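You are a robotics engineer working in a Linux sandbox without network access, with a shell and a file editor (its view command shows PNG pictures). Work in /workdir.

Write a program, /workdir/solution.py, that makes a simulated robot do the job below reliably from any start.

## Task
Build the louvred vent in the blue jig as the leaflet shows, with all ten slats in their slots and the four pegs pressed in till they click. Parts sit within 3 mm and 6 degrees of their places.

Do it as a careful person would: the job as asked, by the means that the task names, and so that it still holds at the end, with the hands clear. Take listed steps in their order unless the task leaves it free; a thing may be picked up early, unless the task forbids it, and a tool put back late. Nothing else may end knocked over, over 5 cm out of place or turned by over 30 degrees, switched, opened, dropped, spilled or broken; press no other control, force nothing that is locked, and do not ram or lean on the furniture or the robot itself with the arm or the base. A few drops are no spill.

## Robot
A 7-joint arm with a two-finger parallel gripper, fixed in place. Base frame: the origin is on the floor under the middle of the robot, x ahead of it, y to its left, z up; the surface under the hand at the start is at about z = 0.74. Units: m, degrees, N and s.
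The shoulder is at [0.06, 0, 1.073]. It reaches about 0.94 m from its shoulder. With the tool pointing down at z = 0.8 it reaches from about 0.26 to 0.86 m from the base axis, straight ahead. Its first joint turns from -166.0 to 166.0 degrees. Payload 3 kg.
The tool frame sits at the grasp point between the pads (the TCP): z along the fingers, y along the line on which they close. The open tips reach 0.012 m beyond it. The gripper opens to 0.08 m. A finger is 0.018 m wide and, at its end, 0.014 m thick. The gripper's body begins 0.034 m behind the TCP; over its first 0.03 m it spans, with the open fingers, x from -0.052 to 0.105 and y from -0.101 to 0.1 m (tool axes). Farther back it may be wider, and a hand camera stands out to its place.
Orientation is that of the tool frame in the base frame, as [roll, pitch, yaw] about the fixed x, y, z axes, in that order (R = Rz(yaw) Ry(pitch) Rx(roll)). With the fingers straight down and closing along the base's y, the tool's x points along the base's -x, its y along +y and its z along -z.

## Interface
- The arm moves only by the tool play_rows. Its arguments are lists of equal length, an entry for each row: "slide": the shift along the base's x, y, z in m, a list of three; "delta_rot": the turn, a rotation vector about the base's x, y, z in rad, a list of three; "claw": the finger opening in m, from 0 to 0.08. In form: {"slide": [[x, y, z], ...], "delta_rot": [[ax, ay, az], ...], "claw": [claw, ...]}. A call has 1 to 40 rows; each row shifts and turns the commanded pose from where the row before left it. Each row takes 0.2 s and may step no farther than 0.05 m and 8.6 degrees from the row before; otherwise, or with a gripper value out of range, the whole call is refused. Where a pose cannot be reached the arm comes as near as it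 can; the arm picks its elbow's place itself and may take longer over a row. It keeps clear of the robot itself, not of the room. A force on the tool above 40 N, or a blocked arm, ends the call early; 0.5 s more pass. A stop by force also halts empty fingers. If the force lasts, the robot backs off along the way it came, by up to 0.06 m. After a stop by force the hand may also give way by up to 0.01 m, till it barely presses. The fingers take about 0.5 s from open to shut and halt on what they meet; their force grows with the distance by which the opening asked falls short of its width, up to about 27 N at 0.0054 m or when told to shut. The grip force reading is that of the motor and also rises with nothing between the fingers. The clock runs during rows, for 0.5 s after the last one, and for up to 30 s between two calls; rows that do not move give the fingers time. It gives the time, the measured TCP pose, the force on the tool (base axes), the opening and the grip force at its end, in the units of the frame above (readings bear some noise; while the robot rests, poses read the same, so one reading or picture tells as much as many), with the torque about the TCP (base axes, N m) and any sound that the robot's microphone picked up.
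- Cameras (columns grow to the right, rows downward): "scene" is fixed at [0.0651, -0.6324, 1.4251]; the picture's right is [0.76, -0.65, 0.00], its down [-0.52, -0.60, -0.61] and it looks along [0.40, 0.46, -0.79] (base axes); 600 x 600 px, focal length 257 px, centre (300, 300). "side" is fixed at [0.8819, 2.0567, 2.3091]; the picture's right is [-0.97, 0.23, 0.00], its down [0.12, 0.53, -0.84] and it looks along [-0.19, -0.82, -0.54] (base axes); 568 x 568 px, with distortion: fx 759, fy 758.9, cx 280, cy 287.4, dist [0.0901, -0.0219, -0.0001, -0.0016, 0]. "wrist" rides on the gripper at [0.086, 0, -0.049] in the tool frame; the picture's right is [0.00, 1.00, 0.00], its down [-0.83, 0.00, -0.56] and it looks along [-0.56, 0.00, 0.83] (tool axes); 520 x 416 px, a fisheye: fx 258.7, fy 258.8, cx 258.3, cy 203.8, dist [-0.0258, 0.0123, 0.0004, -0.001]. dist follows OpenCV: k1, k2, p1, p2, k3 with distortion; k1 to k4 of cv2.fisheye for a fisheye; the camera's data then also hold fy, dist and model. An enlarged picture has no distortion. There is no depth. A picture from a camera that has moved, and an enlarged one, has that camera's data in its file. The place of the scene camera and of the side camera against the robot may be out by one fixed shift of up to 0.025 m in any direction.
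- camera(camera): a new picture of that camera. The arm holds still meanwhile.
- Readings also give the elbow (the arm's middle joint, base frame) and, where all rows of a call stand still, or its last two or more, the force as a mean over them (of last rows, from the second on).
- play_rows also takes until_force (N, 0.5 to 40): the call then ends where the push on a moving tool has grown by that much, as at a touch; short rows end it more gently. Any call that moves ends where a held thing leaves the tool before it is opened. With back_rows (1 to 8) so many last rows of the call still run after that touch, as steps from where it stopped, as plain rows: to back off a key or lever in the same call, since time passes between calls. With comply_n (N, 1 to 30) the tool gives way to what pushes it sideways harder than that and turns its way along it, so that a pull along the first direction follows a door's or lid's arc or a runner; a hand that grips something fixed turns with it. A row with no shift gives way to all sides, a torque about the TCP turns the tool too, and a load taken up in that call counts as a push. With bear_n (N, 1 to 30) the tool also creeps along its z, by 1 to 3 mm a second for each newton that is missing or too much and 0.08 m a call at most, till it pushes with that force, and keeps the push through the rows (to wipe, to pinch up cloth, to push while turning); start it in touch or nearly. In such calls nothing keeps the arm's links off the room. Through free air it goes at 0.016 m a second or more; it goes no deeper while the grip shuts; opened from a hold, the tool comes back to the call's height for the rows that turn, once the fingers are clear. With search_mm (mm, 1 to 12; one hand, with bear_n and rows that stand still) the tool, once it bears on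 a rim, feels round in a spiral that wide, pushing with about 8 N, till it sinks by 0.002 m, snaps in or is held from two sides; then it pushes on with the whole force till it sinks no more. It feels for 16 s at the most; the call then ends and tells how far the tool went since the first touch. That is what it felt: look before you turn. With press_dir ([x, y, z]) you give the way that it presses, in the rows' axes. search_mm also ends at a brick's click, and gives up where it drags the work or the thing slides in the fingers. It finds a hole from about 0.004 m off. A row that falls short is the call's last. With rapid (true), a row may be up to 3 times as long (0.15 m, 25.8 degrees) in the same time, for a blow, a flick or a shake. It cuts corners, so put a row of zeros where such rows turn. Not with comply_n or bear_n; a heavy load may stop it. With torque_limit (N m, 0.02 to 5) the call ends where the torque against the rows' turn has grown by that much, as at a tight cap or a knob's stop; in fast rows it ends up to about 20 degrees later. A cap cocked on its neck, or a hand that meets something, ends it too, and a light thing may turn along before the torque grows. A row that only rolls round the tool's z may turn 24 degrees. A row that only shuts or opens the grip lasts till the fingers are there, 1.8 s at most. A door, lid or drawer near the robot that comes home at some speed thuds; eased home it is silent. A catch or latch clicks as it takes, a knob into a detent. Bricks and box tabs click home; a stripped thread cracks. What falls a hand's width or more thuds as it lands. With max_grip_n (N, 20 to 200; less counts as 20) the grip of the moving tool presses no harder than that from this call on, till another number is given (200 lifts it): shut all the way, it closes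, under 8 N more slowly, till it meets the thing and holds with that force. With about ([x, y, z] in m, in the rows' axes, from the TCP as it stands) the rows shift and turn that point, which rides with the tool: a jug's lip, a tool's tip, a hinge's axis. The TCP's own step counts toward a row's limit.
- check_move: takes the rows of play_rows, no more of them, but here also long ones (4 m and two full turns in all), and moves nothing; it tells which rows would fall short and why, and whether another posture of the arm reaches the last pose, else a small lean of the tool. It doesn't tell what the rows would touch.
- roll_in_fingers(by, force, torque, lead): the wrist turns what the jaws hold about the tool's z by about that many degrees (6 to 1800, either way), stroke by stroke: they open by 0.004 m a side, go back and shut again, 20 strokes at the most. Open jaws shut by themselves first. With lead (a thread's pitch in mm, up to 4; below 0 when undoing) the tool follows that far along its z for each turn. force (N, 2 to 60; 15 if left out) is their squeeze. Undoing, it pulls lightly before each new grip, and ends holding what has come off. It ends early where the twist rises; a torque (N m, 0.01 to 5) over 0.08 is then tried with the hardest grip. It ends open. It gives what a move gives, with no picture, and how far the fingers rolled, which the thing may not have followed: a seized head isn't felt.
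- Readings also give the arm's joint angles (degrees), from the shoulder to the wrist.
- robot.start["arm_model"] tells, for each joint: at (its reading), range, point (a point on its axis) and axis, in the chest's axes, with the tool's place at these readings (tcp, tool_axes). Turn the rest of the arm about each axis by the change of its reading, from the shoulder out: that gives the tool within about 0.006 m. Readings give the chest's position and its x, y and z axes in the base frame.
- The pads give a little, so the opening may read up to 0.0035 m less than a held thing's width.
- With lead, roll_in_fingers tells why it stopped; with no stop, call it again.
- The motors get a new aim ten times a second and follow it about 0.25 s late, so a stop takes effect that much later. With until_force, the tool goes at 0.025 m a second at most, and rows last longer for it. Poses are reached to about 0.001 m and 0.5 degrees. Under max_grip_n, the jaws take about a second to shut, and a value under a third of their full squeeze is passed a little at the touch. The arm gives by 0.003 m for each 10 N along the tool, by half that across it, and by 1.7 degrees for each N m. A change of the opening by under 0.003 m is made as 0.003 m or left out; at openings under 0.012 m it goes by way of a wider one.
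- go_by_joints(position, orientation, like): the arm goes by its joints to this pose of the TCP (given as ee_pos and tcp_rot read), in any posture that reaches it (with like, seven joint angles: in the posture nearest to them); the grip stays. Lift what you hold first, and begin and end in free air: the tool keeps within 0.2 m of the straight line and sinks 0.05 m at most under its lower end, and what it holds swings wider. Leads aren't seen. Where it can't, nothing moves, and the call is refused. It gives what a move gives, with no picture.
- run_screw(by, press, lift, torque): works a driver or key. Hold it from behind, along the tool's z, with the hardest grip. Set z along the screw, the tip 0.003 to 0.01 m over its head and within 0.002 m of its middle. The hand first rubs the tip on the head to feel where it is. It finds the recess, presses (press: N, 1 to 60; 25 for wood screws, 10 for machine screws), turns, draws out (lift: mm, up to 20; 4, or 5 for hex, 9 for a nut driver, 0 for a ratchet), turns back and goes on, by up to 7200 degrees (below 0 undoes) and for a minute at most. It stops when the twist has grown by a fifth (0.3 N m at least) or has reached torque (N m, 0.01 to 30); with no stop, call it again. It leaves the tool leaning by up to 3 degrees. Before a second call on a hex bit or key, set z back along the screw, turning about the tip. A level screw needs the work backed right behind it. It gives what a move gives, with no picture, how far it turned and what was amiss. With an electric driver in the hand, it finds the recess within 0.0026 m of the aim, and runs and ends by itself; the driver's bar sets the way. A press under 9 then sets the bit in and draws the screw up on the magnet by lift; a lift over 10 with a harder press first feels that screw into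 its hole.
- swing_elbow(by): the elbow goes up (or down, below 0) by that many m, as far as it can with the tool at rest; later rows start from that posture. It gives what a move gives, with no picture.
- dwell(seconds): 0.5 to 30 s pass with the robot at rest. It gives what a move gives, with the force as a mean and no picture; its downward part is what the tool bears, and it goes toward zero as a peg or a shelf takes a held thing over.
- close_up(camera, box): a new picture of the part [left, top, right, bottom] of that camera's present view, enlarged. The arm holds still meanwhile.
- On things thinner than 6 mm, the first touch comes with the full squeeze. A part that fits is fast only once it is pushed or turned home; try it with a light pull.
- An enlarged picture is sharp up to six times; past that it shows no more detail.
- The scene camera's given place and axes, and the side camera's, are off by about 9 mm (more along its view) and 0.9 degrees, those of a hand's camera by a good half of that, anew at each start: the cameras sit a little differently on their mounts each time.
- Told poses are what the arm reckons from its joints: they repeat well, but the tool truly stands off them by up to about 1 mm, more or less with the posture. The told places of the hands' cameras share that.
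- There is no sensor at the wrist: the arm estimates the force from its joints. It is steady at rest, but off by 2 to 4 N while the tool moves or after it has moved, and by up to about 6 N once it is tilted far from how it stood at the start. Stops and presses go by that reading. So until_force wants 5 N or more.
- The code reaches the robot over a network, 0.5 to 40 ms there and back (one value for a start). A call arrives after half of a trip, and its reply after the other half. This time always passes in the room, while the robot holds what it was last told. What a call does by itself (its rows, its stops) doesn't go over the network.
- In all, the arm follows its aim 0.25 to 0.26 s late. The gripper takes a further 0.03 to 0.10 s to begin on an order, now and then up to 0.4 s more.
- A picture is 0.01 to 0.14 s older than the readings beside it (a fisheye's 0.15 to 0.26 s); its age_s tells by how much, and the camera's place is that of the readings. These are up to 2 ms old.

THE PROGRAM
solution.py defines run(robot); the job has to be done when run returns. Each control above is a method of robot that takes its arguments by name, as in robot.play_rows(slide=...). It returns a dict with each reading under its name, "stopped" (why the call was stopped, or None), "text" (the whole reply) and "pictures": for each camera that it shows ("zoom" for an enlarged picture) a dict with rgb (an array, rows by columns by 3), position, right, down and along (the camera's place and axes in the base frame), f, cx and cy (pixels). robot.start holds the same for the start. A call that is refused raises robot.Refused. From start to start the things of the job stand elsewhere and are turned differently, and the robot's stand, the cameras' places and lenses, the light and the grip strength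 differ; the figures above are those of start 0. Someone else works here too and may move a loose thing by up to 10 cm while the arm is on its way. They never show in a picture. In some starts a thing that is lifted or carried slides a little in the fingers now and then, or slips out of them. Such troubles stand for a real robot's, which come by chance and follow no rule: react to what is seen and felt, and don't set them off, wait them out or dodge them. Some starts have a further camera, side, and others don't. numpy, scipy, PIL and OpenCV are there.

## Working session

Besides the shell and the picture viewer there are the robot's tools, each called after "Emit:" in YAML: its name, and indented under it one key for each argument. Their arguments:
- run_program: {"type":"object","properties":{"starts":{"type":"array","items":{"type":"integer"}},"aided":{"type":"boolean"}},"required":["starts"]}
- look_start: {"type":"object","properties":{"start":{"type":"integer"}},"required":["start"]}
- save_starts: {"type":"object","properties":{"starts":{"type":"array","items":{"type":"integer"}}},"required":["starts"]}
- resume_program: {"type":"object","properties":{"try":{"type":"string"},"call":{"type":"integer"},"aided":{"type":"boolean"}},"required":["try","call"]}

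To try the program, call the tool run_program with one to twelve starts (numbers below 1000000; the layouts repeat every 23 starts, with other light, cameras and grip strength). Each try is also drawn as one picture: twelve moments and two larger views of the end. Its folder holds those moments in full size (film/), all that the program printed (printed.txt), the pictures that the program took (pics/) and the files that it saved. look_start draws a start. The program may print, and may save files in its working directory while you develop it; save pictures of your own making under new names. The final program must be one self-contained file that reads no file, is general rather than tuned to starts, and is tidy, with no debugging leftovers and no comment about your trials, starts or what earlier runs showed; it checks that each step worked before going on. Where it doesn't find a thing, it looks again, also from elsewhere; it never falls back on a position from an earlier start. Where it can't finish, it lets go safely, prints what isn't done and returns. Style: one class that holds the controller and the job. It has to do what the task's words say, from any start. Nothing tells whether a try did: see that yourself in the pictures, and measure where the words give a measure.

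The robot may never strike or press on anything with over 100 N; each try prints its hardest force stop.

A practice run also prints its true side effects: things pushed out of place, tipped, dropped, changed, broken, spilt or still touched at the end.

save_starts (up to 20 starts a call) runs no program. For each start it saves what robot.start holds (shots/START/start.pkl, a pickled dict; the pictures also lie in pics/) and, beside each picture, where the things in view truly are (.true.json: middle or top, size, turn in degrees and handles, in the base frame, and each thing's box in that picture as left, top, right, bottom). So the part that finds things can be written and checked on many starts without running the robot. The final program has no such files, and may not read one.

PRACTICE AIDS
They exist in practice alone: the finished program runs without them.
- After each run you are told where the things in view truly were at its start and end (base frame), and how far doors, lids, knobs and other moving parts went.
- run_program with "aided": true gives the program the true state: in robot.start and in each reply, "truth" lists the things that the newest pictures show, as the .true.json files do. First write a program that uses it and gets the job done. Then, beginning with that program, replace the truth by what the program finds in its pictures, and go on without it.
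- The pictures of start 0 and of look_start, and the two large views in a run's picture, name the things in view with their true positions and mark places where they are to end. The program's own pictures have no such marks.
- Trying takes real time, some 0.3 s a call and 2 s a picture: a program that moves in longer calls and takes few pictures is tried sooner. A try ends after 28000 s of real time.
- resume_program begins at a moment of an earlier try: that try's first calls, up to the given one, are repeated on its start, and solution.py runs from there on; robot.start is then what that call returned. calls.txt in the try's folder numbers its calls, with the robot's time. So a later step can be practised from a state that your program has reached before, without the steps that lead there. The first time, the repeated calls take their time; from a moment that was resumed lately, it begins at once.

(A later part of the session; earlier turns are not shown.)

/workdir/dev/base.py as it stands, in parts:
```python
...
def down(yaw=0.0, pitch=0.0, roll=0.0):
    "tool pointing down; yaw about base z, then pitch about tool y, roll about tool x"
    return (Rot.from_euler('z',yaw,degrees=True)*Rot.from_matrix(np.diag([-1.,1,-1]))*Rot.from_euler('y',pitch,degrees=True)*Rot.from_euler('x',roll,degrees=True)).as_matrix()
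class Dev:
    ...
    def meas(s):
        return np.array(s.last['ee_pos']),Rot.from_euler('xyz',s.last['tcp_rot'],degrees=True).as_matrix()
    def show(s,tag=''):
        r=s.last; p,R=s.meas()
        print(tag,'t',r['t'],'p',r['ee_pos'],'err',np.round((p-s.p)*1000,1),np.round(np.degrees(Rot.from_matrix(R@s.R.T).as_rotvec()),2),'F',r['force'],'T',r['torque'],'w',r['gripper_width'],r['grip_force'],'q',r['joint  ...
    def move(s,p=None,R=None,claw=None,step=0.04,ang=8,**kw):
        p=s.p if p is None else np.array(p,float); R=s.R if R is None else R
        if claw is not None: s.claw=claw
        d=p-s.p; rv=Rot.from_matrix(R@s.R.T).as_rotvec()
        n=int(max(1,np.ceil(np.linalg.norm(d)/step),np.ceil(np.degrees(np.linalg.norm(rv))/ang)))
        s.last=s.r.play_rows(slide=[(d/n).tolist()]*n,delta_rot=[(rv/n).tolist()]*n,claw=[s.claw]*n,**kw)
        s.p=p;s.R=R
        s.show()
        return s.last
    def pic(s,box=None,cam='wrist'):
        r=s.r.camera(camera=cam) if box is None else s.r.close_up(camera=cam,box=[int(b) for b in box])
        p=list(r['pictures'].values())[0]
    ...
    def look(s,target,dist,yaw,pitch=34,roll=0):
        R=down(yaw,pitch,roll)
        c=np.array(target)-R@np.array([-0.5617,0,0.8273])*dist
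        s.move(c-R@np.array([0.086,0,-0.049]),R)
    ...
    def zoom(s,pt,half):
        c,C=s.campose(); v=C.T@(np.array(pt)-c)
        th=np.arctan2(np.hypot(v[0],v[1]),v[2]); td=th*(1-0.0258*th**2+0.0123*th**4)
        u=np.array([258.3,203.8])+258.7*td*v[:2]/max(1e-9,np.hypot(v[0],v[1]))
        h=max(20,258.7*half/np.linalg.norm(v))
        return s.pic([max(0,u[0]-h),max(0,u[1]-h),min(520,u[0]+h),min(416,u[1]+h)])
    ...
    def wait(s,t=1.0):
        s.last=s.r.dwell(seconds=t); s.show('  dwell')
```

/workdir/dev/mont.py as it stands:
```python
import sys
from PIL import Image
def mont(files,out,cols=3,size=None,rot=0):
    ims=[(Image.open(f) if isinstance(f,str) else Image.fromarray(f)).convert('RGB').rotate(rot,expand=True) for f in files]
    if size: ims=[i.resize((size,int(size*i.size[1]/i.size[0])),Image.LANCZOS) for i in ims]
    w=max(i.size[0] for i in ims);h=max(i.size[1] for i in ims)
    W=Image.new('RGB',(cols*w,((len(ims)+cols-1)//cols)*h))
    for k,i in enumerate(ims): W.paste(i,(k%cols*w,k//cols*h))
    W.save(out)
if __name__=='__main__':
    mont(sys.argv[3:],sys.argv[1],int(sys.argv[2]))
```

View /tmp/a.png

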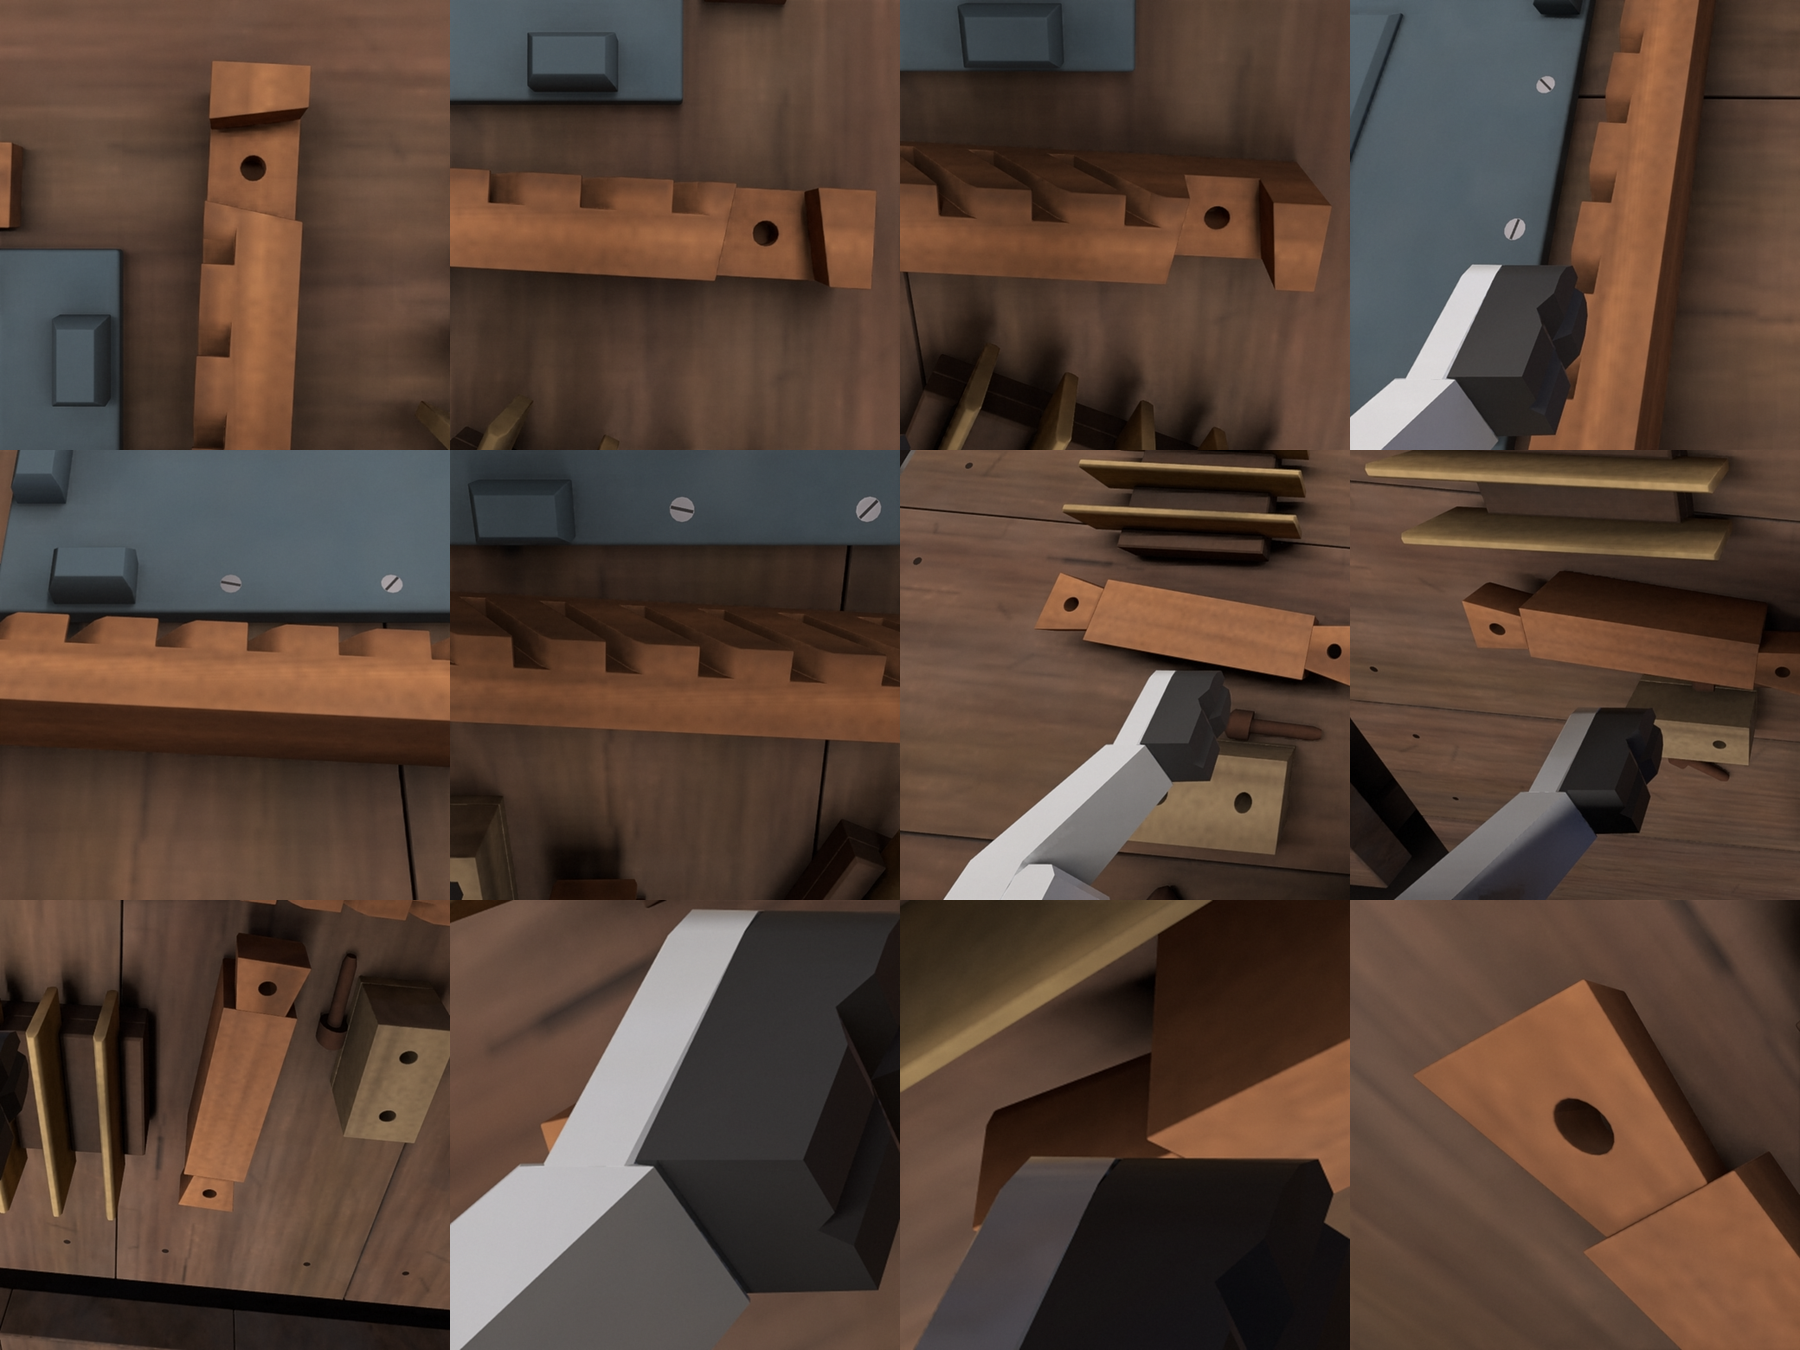

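View /tmp/b.png

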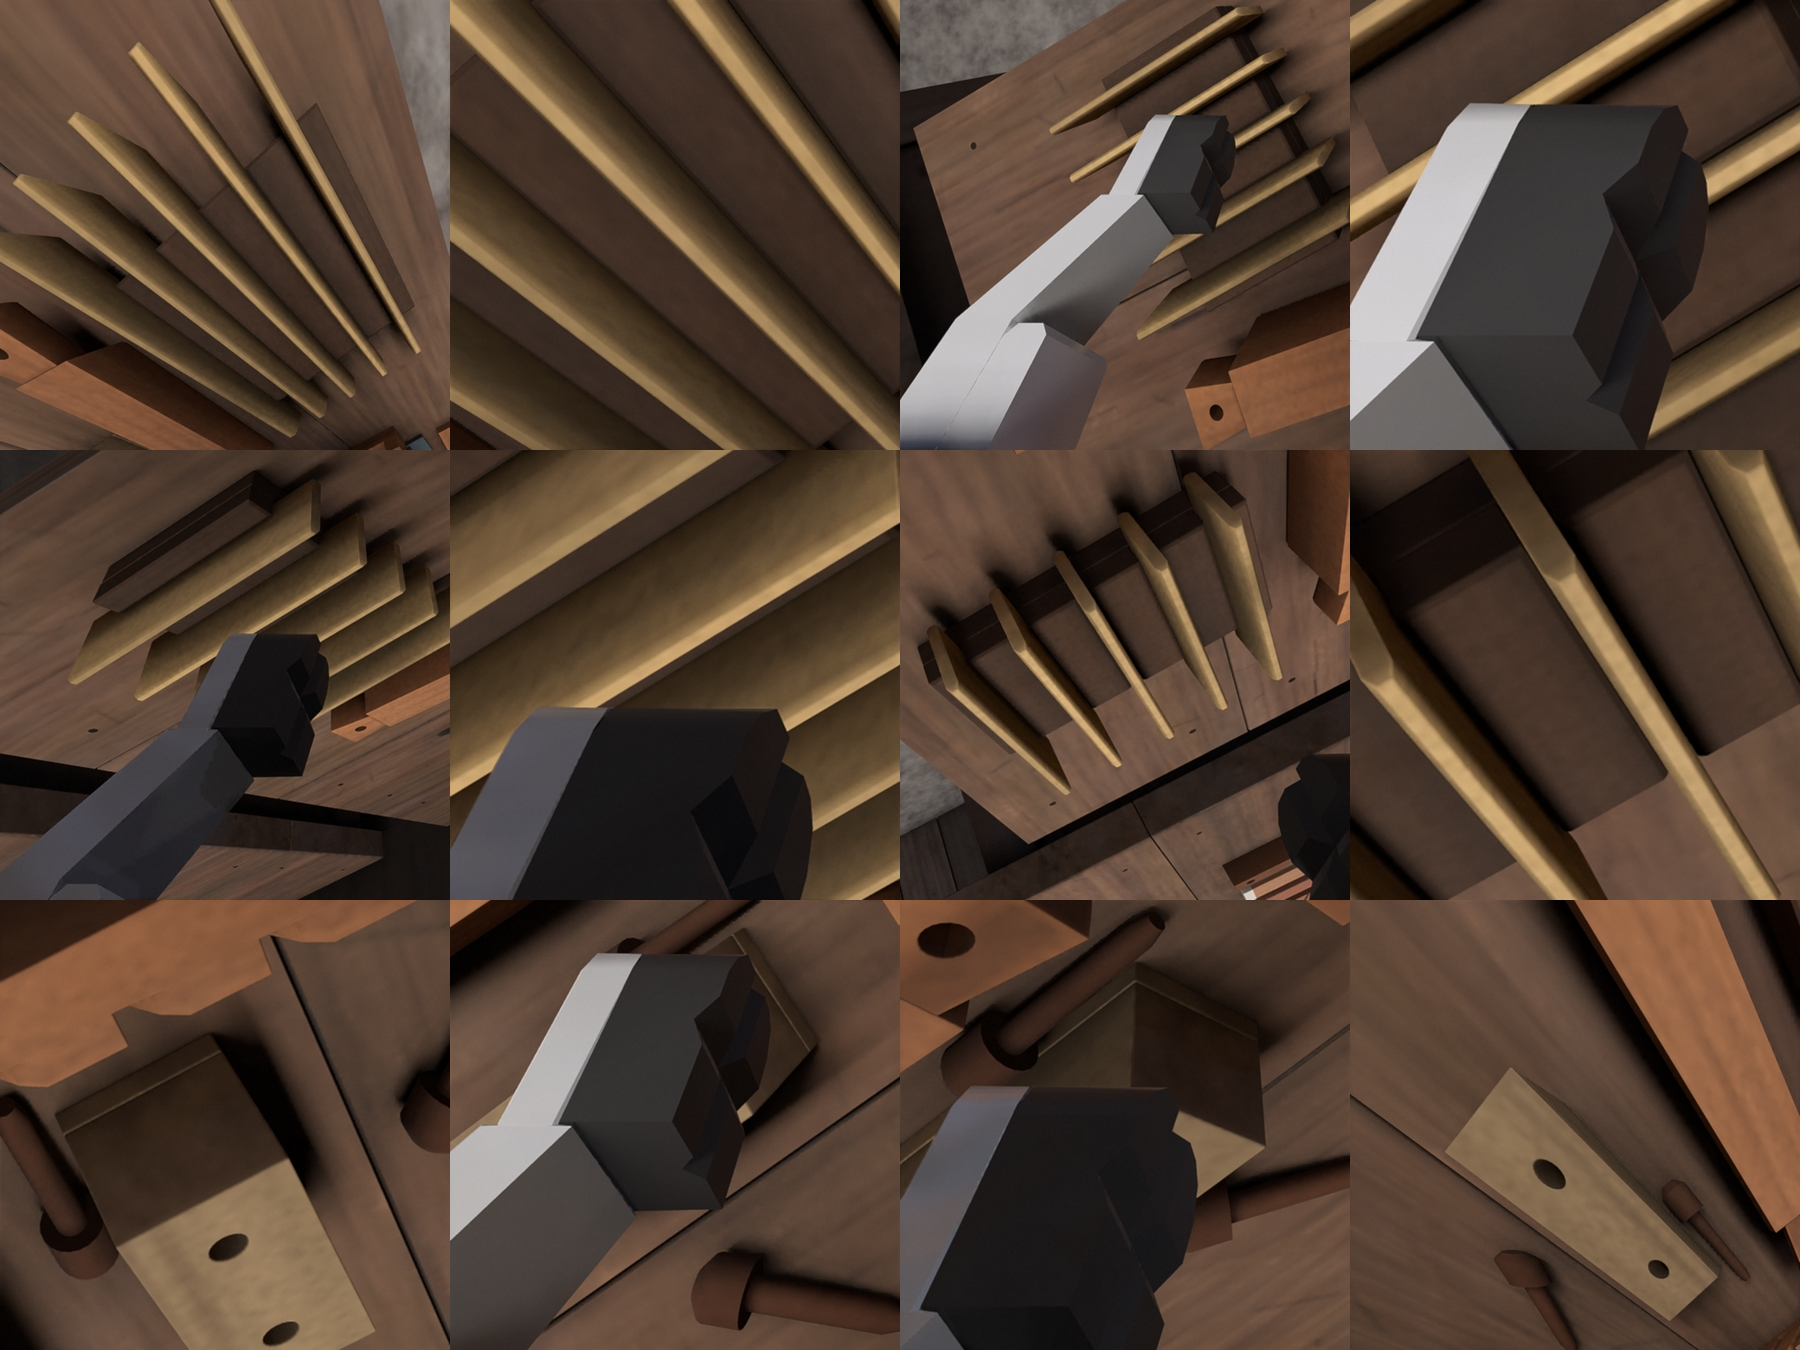

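```bash
cd /workdir && python3 - <<'EOF'
import pickle,numpy as np,sys
from scipy.spatial.transform import Rotation as Rot
sys.path.insert(0,'dev')
from mont import mont
import cv2,scipy; print(cv2.__version__,scipy.__version__,np.__version__)
np.set_printoptions(precision=4,suppress=True)
ims=[]
for i in range(20):
    d=pickle.load(open(f'shots/{i}/start.pkl','rb'))
    R=Rot.from_euler('xyz',d['tcp_rot'],degrees=True).as_matrix(); w=d['pictures']['wrist']
    if i<5: print(R.T@(w['position']-d['ee_pos']),R.T@w['along'],R.T@w['right'],w['cx'],w['cy'],w['dist'])
    ims.append(w['rgb'])
mont(ims,'/tmp/a.png',5,380)
for n in ('hand','jig'):
  for l in pickle.load(open(f'runs/004_start0/{n}.pkl','rb'))[3:16:4]:
    R=Rot.from_euler('xyz',l['rot'],degrees=True).as_matrix(); w=l['pic']
    print(R.T@(w['position']-l['ee']),R.T@w['along'],R.T@w['right'],w['f'],w['cx'],w['cy'],np.round(l['box']))
EOF
```

```text
4.12.0 1.16.1 2.3.5
[ 0.0862 -0.0004 -0.0472] [-0.5617 -0.0008  0.8273] [-0.0007  1.      0.0004] 258.3 203.8 [-0.0258  0.0123  0.0004 -0.001 ]
[ 0.0863 -0.0003 -0.0473] [-0.5628 -0.0005  0.8265] [-0.0003  1.      0.0004] 258.3 203.8 [-0.0258  0.0123  0.0004 -0.001 ]
[ 0.0859  0.0001 -0.0473] [-0.5627  0.0002  0.8267] [-0.0002  1.     -0.0003] 258.3 203.8 [-0.0258  0.0123  0.0004 -0.001 ]
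[ 0.0855  0.0001 -0.0475] [-0.5631 -0.0017  0.8263] [-0.0015  1.      0.0011] 258.3 203.8 [-0.0258  0.0123  0.0004 -0.001 ]
[ 0.0865  0.0002 -0.0475] [-0.5621  0.0012  0.8271] [ 0.0017  1.     -0.0003] 258.3 203.8 [-0.0258  0.0123  0.0004 -0.001 ]
[ 0.0843  0.0003 -0.0478] [-0.5639 -0.0002  0.8257] [-0.0004  1.0001 -0.    ] 836.8 252.8 -185.2 [200 260 320 380]
[ 0.0844  0.0003 -0.0479] [-0.5639 -0.0002  0.8257] [-0.0004  1.0001 -0.    ] 836.8 252.8 -185.2 [200 260 320 380]
[ 0.0856 -0.0004 -0.0472] [-0.5613 -0.0024  0.8277] [-0.0009  1.0001  0.0022] 836.8 252.8 -185.2 [200 260 320 380]
[ 0.0877 -0.0001 -0.048 ] [-0.5608 -0.0005  0.828 ] [-0.0002  1.      0.0003] 836.8 252.8 -185.2 [200 260 320 380]
[ 0.0846 -0.0004 -0.0475] [-0.5635 -0.001   0.8261] [-0.0016  1.      0.0003] 259.1 261.7 260.5 [ 86.  32. 430. 376.]
[ 0.0855 -0.0002 -0.0469] [-0.5634 -0.001   0.8263] [-0.0006  1.      0.0009] 699.5 260.9 262.3 [170. 116. 346. 292.]
[ 0.0856 -0.0004 -0.0471] [-0.5638 -0.0011  0.826 ] [0.0003 1.     0.0016] 695.2 259.3 260.9 [171. 116. 347. 292.]
[ 0.0852 -0.0003 -0.0473] [-0.5623 -0.0005  0.827 ] [-0.      1.      0.0006] 695.2 259.3 262.5 [171. 115. 347. 292.]
```

View /tmp/a.png

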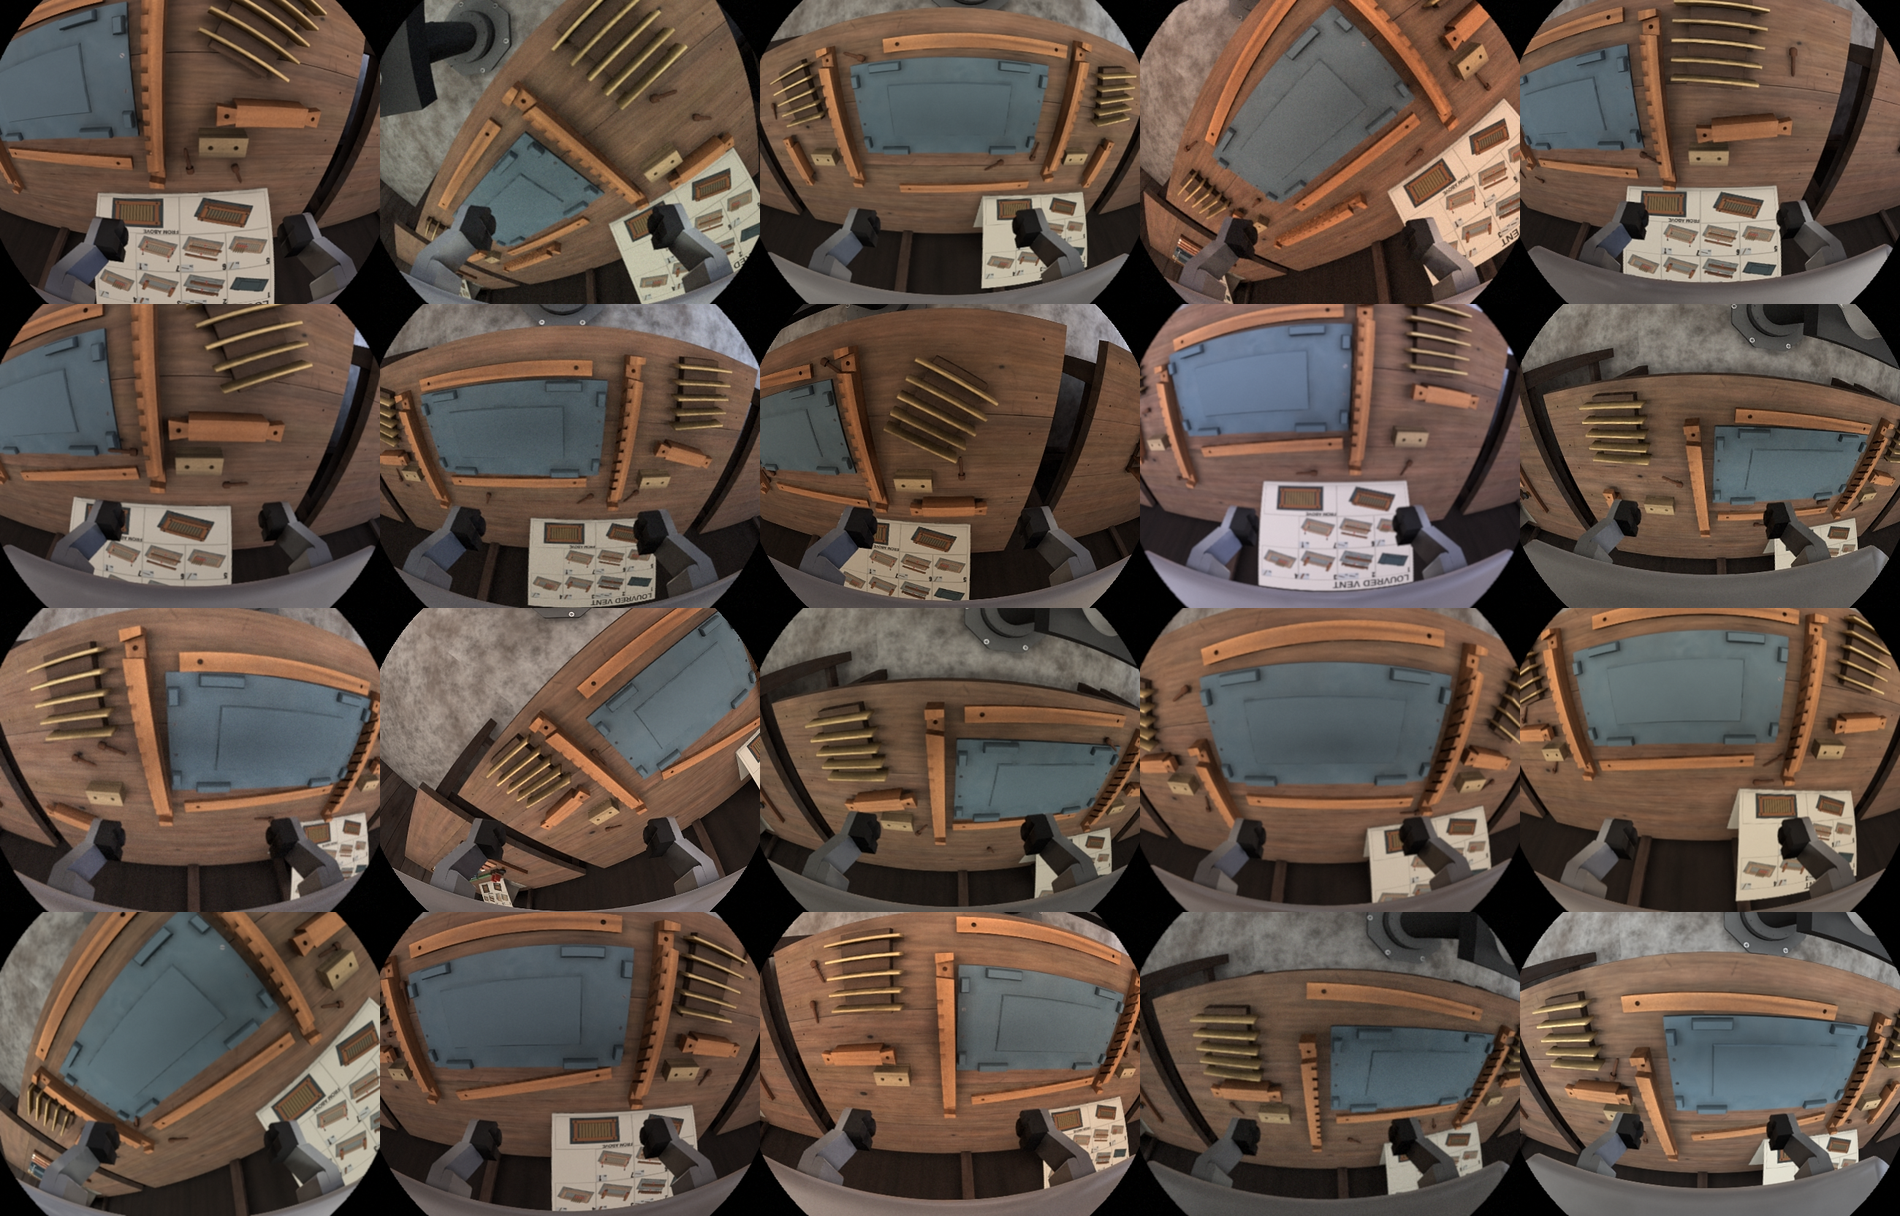

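```bash
cd /workdir && cat > dev/ba.py <<'EOF'
import pickle,numpy as np,cv2
from scipy.spatial.transform import Rotation as Rot
from scipy.optimize import least_squares
np.set_printoptions(precision=2,suppress=True,linewidth=200)
def told(w):
    C=np.array([w['right'],w['down'],w['along']]).T; U,_,V=np.linalg.svd(C); return np.array(w['position']),U@V
def corr(w,h):
    c,C=told(w); return c+C@h[:3],C@Rot.from_rotvec(h[3:6]).as_matrix()
def proj(w,c,C,P):
    v=(P-c)@C; return w['f']*v[...,:2]/v[...,2:]+[w['cx']-.5,w['cy']-.5]
def ortho(w,c,C,T,z,xr,yr,res):
    xs=np.arange(xr[0],xr[1],res);ys=np.arange(yr[1],yr[0],-res)
    X,Y=np.meshgrid(xs,ys);P=np.stack([X,Y,0*X+z],-1)@T[:3,:3].T+T[:3,3]
    u=proj(w,c,C,P).astype(np.float32)
    return cv2.remap(w['rgb'],u[...,0],u[...,1],cv2.INTER_CUBIC),P
EOF
python3 - <<'EOF'
import sys; sys.path.insert(0,'dev')
from ba import *
L=pickle.load(open('runs/004_start0/jig.pkl','rb'))+pickle.load(open('runs/004_start0/stile.pkl','rb'))+pickle.load(open('runs/004_start0/rail.pkl','rb'))[:3]
Ms=[Rot.from_euler('xyz',l['rot'],degrees=True).as_matrix().T@told(l['pic'])[1] for l in L]
M=Rot.from_matrix(Ms).mean(); print(np.round(M.as_matrix(),5).tolist())
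for l,m in zip(L,Ms):
    c,C=told(l['pic']); R=C@M.as_matrix().T
    print(np.array(l['ee']),np.round(l['rot']),(c-l['ee']-R@[0.086,0,-0.049])*1000, np.degrees(Rot.from_matrix(R@Rot.from_euler('xyz',l['rot'],degrees=True).as_matrix().T).as_rotvec()))
EOF
```

```text
[[-7e-05, -0.82733, -0.56172], [1.0, 7e-05, -0.00022], [0.00023, -0.56172, 0.82733]]
[ 0.5  -0.22  1.01] [-180.  -34.  180.] [-0.37 -0.5  -1.74] [-0.    0.04 -0.05]
[ 0.46 -0.21  0.97] [-180.  -25.  -90.] [-0.37 -0.52 -1.99] [-0.04  0.11  0.  ]
[ 0.41 -0.22  0.96] [-180.  -10.  180.] [-0.4  -0.32 -2.07] [-0.06 -0.01 -0.01]
[ 0.46 -0.23  0.97] [-180.  -25.   90.] [-0.51 -0.81 -1.83] [-0.13  0.04 -0.07]
[ 0.42 -0.05  0.86] [-180.  -34.  180.] [-0.16 -0.51 -1.74] [-0.05 -0.    0.04]
[ 0.38 -0.09  0.88] [180.   0. -90.] [-0.33 -0.35 -1.62] [-0.05  0.03 -0.02]
[ 0.34 -0.05  0.88] [180.   0. 180.] [-0.32 -0.29 -1.88] [-0.05 -0.01  0.  ]
[ 0.38 -0.01  0.88] [-180.    0.   90.] [-0.26 -0.57 -1.93] [-0.11  0.04 -0.03]
[ 0.58 -0.05  0.86] [180. -34. 180.] [-0.06 -0.64 -1.84] [-0.02  0.06 -0.04]
[ 0.54 -0.09  0.88] [-180.    0.  -90.] [-0.38 -0.3  -2.03] [0.02 0.06 0.02]
[ 0.5  -0.05  0.88] [ 180.    0. -180.] [-0.27 -0.36 -1.87] [-0.05  0.05 -0.01]
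[ 0.54 -0.01  0.88] [-180.    0.   90.] [-0.42 -0.51 -1.64] [-0.14  0.08  0.02]
[ 0.58 -0.39  0.86] [180. -34. 180.] [-0.34 -0.46 -1.68] [-0.06 -0.01  0.03]
[ 0.54 -0.43  0.88] [-180.    0.  -90.] [-0.2  -0.48 -2.08] [-0.06  0.08 -0.02]
[ 0.5  -0.39  0.88] [-180.    0. -180.] [-0.25 -0.52 -1.9 ] [-0.05  0.06  0.02]
[ 0.54 -0.35  0.88] [-180.    0.   90.] [-0.35 -0.82 -1.59] [-0.04  0.02  0.  ]
[ 0.42 -0.39  0.86] [-180.  -34. -180.] [-0.29 -0.84 -1.95] [-0.04  0.05  0.  ]
[ 0.38 -0.43  0.88] [180.   0. -90.] [ 0.08 -0.84 -1.67] [-0.05  0.08  0.  ]
[ 0.34 -0.39  0.88] [-180.    0.  180.] [-0.11 -0.73 -2.14] [-0.04 -0.01 -0.01]
[ 0.38 -0.35  0.88] [180.   0.  90.] [-0.26 -0.7  -1.65] [-0.14  0.01  0.04]
[0.36 0.06 0.88] [-180.  -34.  180.] [-0.32 -0.24 -1.77] [-0.05  0.08 -0.  ]
[0.32 0.1  0.88] [-180.  -34.  -90.] [-0.3  -0.65 -1.43] [-0.06  0.08  0.06]
[0.32 0.05 0.89] [180. -11. -90.] [-0.08 -0.7  -1.85] [-0.01  0.08  0.04]
[0.51 0.11 0.88] [ 180.  -60. -180.] [-0.34 -0.42 -1.78] [-0.05  0.03  0.02]
[0.47 0.15 0.88] [180. -60. -90.] [-0.09 -0.42 -1.58] [0.04 0.08 0.01]
[0.47 0.04 0.89] [-180.  -11.  -90.] [-0.43 -0.48 -1.72] [-0.01  0.07 -0.04]
[0.64 0.1  0.88] [ 176.  -58. -172.] [-0.44 -0.55 -1.44] [-0.06  0.04  0.07]
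[0.6  0.14 0.88] [176. -58. -82.] [-0.76 -0.5  -1.83] [ 0.01  0.11 -0.05]
[0.6  0.03 0.89] [-178.   -9.  -86.] [-0.22 -0.47 -1.75] [0.05 0.09 0.03]
[ 0.51 -0.5   0.91] [ 177.  -54. -173.] [-0.33 -0.42 -1.81] [-0.04  0.05 -0.04]
[ 0.4 -0.5  0.9] [-177.   -5. -176.] [-0.25 -0.29 -1.8 ] [ 0.01  0.01 -0.02]
[ 0.47 -0.44  0.9 ] [-178.  -10.   94.] [-0.03 -0.32 -1.54] [-0.04  0.06 -0.  ]
```

```bash
cd /workdir && cat >> dev/ba.py <<'EOF'
def grid(im,xr,yr,res,step=0.01,gain=1.5):
    im=np.clip(im.astype(float)*gain,0,255).astype(np.uint8).copy()
    for x in np.arange(np.ceil(xr[0]/step)*step,xr[1],step):
        u=int(round((x-xr[0])/res)); cv2.putText(im,str(int(round(x*1000))),(u-10,12),0,0.35,(255,255,0),1)
        for y in np.arange(np.ceil(yr[0]/step)*step,yr[1],step):
            v=int(round((yr[1]-y)/res)); cv2.circle(im,(u,v),1,(0,255,0),-1)
    for y in np.arange(np.ceil(yr[0]/step)*step,yr[1],step):
        v=int(round((yr[1]-y)/res)); cv2.putText(im,str(int(round(y*1000))),(0,v+4),0,0.35,(255,255,0),1)
    return im
def T4(p,yaw=0,R=None):
    T=np.eye(4);T[:3,:3]=Rot.from_euler('z',yaw,degrees=True).as_matrix() if R is None else R;T[:3,3]=p;return T
def save(im,f): cv2.imwrite(f,im[...,::-1])
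EOF
python3 - <<'EOF'
import sys; sys.path.insert(0,'dev')
from ba import *
L=pickle.load(open('runs/004_start0/jig.pkl','rb'))+pickle.load(open('runs/004_start0/stile.pkl','rb'))
W=[l['pic'] for l in L]
s=cv2.SIFT_create(contrastThreshold=0.008)
F=[s.detectAndCompute(cv2.cvtColor(w['rgb'],cv2.COLOR_RGB2GRAY),None) for w in W]
def ray(w,C,u): 
    d=np.c_[(u-[w['cx']-.5,w['cy']-.5])/w['f'],np.ones(len(u))]@C.T; return d/np.linalg.norm(d,axis=1)[:,None]
def tri(w1,w2,u1,u2,h):
    c1,C1=corr(w1,h);c2,C2=corr(w2,h);d1=ray(w1,C1,u1);d2=ray(w2,C2,u2);n=np.cross(d1,d2);nn=np.linalg.norm(n,axis=1)
    t=np.einsum('ij,ij->i',np.cross(c2-c1,d2),n)/nn**2
    return n@(c2-c1)/nn,c1+d1*t[:,None]
M=[]
for i in range(len(W)):
    for j in range(i):
        if np.linalg.norm(W[i]['position']-W[j]['position'])<0.04: continue
        m=[a for a,b in cv2.BFMatcher().knnMatch(F[i][1],F[j][1],k=2) if a.distance<0.7*b.distance]
        if len(m)<6: continue
        u1=np.array([F[i][0][a.queryIdx].pt for a in m])-.25;u2=np.array([F[j][0][a.trainIdx].pt for a in m])-.25
        e,P=tri(W[i],W[j],u1,u2,np.zeros(6)); ok=(abs(e)<0.02)&(abs(P[:,2]-0.76)<0.08)
        if ok.sum()>4: M.append((i,j,u1[ok],u2[ok]))
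print(len(M),sum(len(m[2]) for m in M))
f=lambda h:np.concatenate([tri(W[i],W[j],a,b,h)[0] for i,j,a,b in M])*1000
r=least_squares(f,np.zeros(6),loss='soft_l1',f_scale=0.3,x_scale=1e-3); r=least_squares(f,r.x,loss='cauchy',f_scale=0.4,x_scale=1e-3)
h=r.x;print(h[:3]*1000,np.degrees(h[3:]),np.median(abs(r.fun)));np.save('/tmp/h0.npy',h)
Z=np.concatenate([tri(W[i],W[j],a,b,h)[1][:,2] for i,j,a,b in M]);print(np.histogram(Z*1000,np.arange(732,786))[0])
xr,yr=(-0.25,0.25),(-0.14,0.14)
im,_=ortho(W[0],*corr(W[0],h),T4([0.45,-0.21,0.74],-90),0.006,xr,yr,0.0003)
save(grid(im,xr,yr,0.0003),'/tmp/a.png')
EOF
```

```text
52 860
[-7.97 -2.16 13.18] [-0.05 -0.35 -0.03] 0.40248491598344016
[ 3  9  8  6 17 36 45 41 21 19  8 16 12 21 31 38 32 37 40 37 29 14 10  8  7 11 18  8  7 10  4  8  2  2  0  1  2  2  2  3  1  3  5  1  7 15 95 18  3  1  2  3  0]
```

View /tmp/a.png

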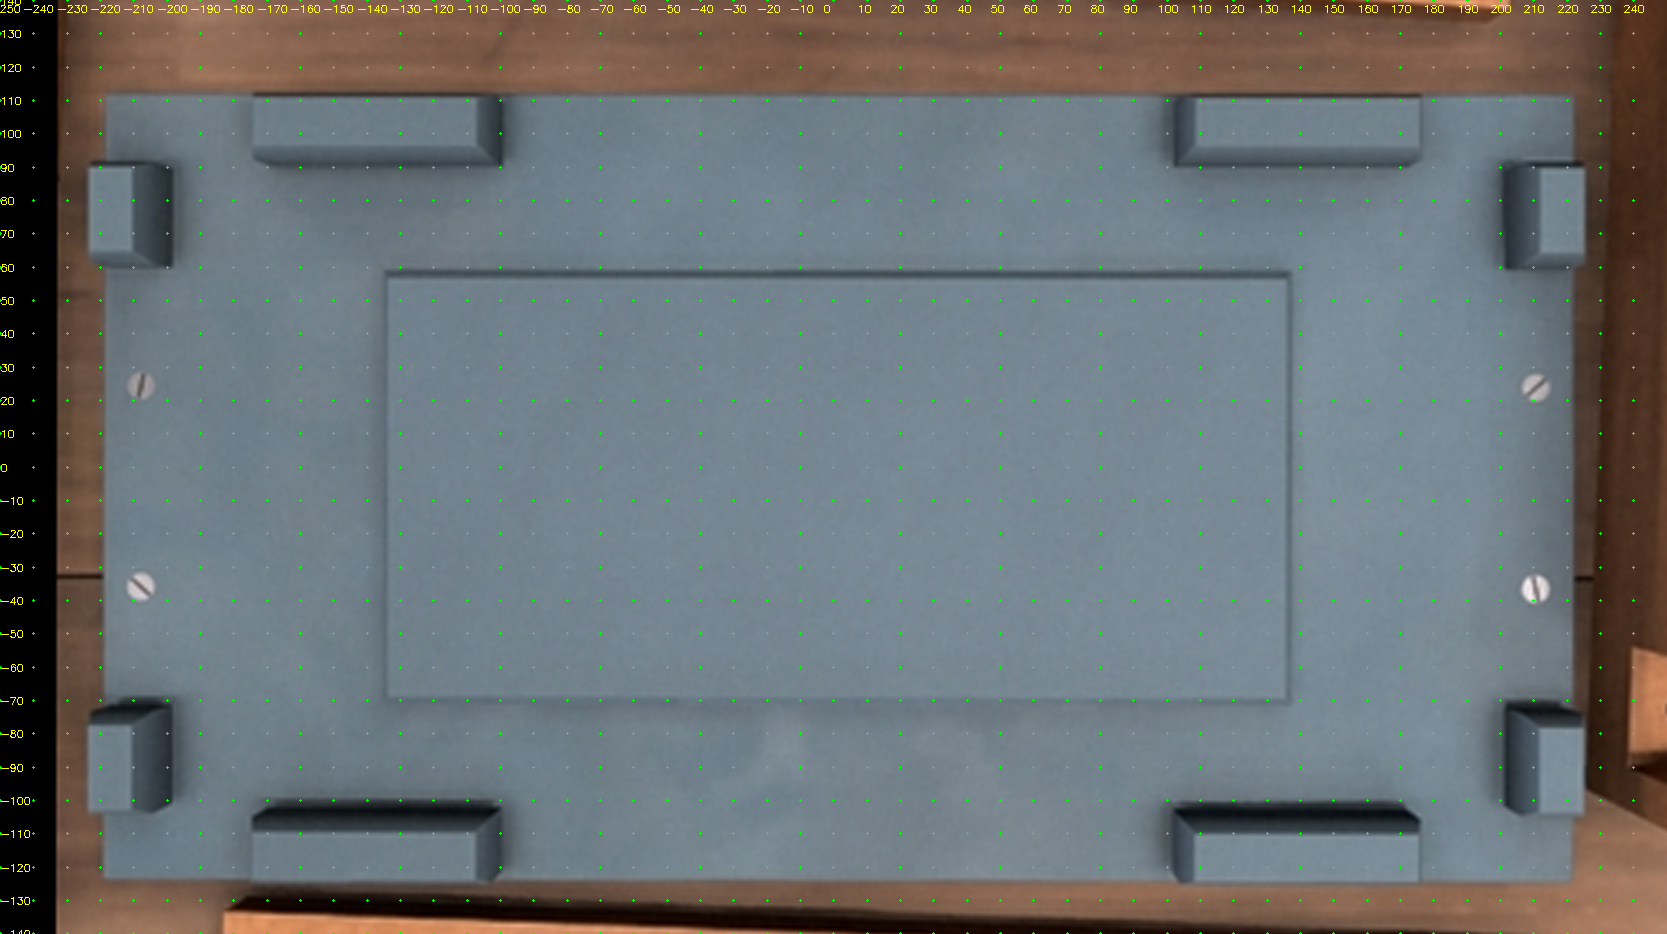

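```bash
cd /workdir && python3 - <<'EOF'
import sys; sys.path.insert(0,'dev')
from ba import *
h=np.load('/tmp/h0.npy')
W=[l['pic'] for l in pickle.load(open('runs/004_start0/stile.pkl','rb'))]
T=T4([0.467,0.048,0.7385],177)
res=0.0001
xr,yr=(0.06,0.21),(-0.022,0.022)
a=[grid(ortho(W[k],*corr(W[k],h),T,z,xr,yr,res)[0],xr,yr,res,0.005) for k,z in ((1,0.04),)]
Ts=T@T4([0,0.015,0],R=np.array([[1,0,0],[0,0,-1],[0,1,0.]]))
yr=(-0.002,0.042)
a.append(grid(ortho(W[2],*corr(W[2],h),Ts,0,xr,yr,res)[0],xr,yr,res,0.005,2.5))
xr=(-0.13,0.02)
a.append(grid(ortho(W[5],*corr(W[5],h),Ts,0,xr,yr,res)[0],xr,yr,res,0.005,2.5))
xr=(-0.22,-0.07)
a.append(grid(ortho(W[8],*corr(W[8],h),Ts,0,xr,yr,res)[0],xr,yr,res,0.005,2.5))
save(np.vstack([i[:,:1500] for i in a[:3]]),'/tmp/a.png')
EOF
```

```text
(no output)
```

View /tmp/a.png

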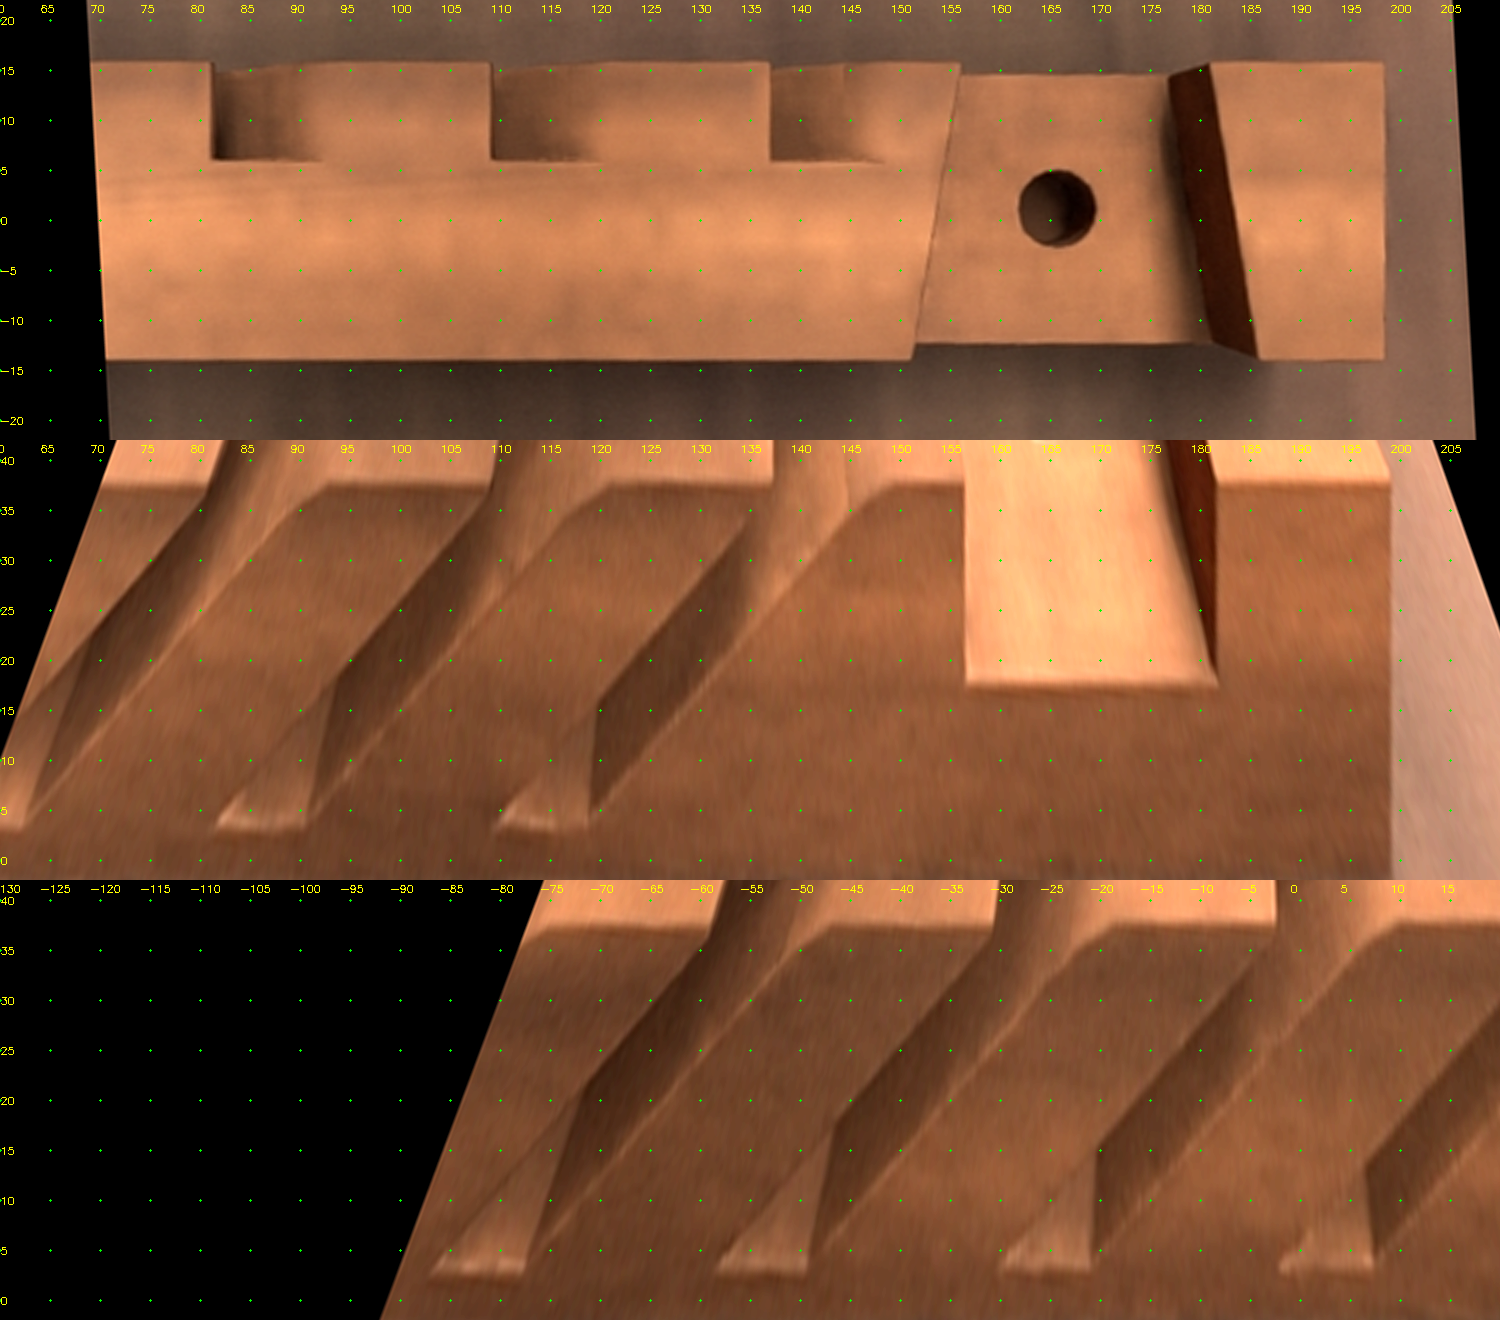

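```bash
cd /workdir && python3 - <<'EOF'
s=open('dev/base.py').read()
s=s.replace("""        s.p=p;s.R=R
        s.show()""","""        s.p=p;s.R=R
        pm,Rm=s.meas()
        if np.linalg.norm(pm-p)>0.004 or s.last['stopped']:
            s.show('SHORT'); print([l for l in s.last['text'].split('\\n') if not l.startswith(('chest','elbow','joint','t:','ee','tcp','force','torque','grip'))]); s.p,s.R=pm,Rm""")
s=s.replace("; s.show('  dwell')","")
open('dev/base.py','w').write(s)
EOF
cat dev/base.py > solution.py; cat >> solution.py <<'EOF'
def run(robot):
    d=Dev(robot)
    def views(t,vs,half):
        for dist,yaw,pitch in vs:
            d.look(t,dist,yaw,pitch); d.wait(1)
            for h in half: d.zoom(t,h)
    views([0.508,0.239,0.76],[(0.22,0,20),(0.22,0,-15),(0.22,90,-15),(0.22,-90,-15)],[0.11])
    views([0.508,0.32,0.76],[(0.18,0,20),(0.2,0,-20),(0.2,-60,-20)],[0.04])
    pickle.dump(d.log,open('rail.pkl','wb')); d.log=[]
    views([0.59,0.165,0.75],[(0.22,-60,-10),(0.2,0,30),(0.22,0,-10),(0.22,60,-10)],[0.09])
    print(sorted(set(t['name'] for t in d.last['truth'])))
    views([0.64,0.2,0.745],[(0.19,0,34),(0.2,-60,10)],[0.05])
    print(sorted(set(t['name'] for t in robot.camera(camera='wrist')['truth'])))
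    pickle.dump(d.log,open('peg.pkl','wb')); d.log=[]
    d.move([0.45,0.0,1.0],down(0),0.08)
    for rows in ([[0,0,0.02],[0.6,0,0]],[[0,0,0.02],[0,-0.3,0]]):
        r=robot.check_move(slide=rows,delta_rot=[[0,0,0]]*2,claw=[0.08]*2); print({k:v for k,v in r.items() if k!='truth'})
    r=robot.check_move(slide=[[0,0,0]],delta_rot=[[0,0,-2.8]],claw=[0.08]); print(r['text'])
    d.move([0.35,-0.5,1.0],down(0),0.08)
    views([0.352,-0.629,0.77],[(0.22,0,15),(0.22,0,-15),(0.22,-90,-20),(0.22,-90,10)],[0.11])
    views([0.352,-0.555,0.77],[(0.2,-90,-25),(0.2,0,-20)],[0.04])
    pickle.dump(d.log,open('rack.pkl','wb')); d.log=[]
    d.move([0.45,-0.4,1.0],down(0),0.08)
    views([0.535,-0.575,0.745],[(0.2,-90,20),(0.2,-90,-10)],[0.06])
    views([0.65,-0.56,0.745],[(0.25,-40,-10),(0.25,-80,-10)],[0.06])
    pickle.dump(d.log,open('peg2.pkl','wb')); d.log=[]
EOF
```

```text
(no output)
```

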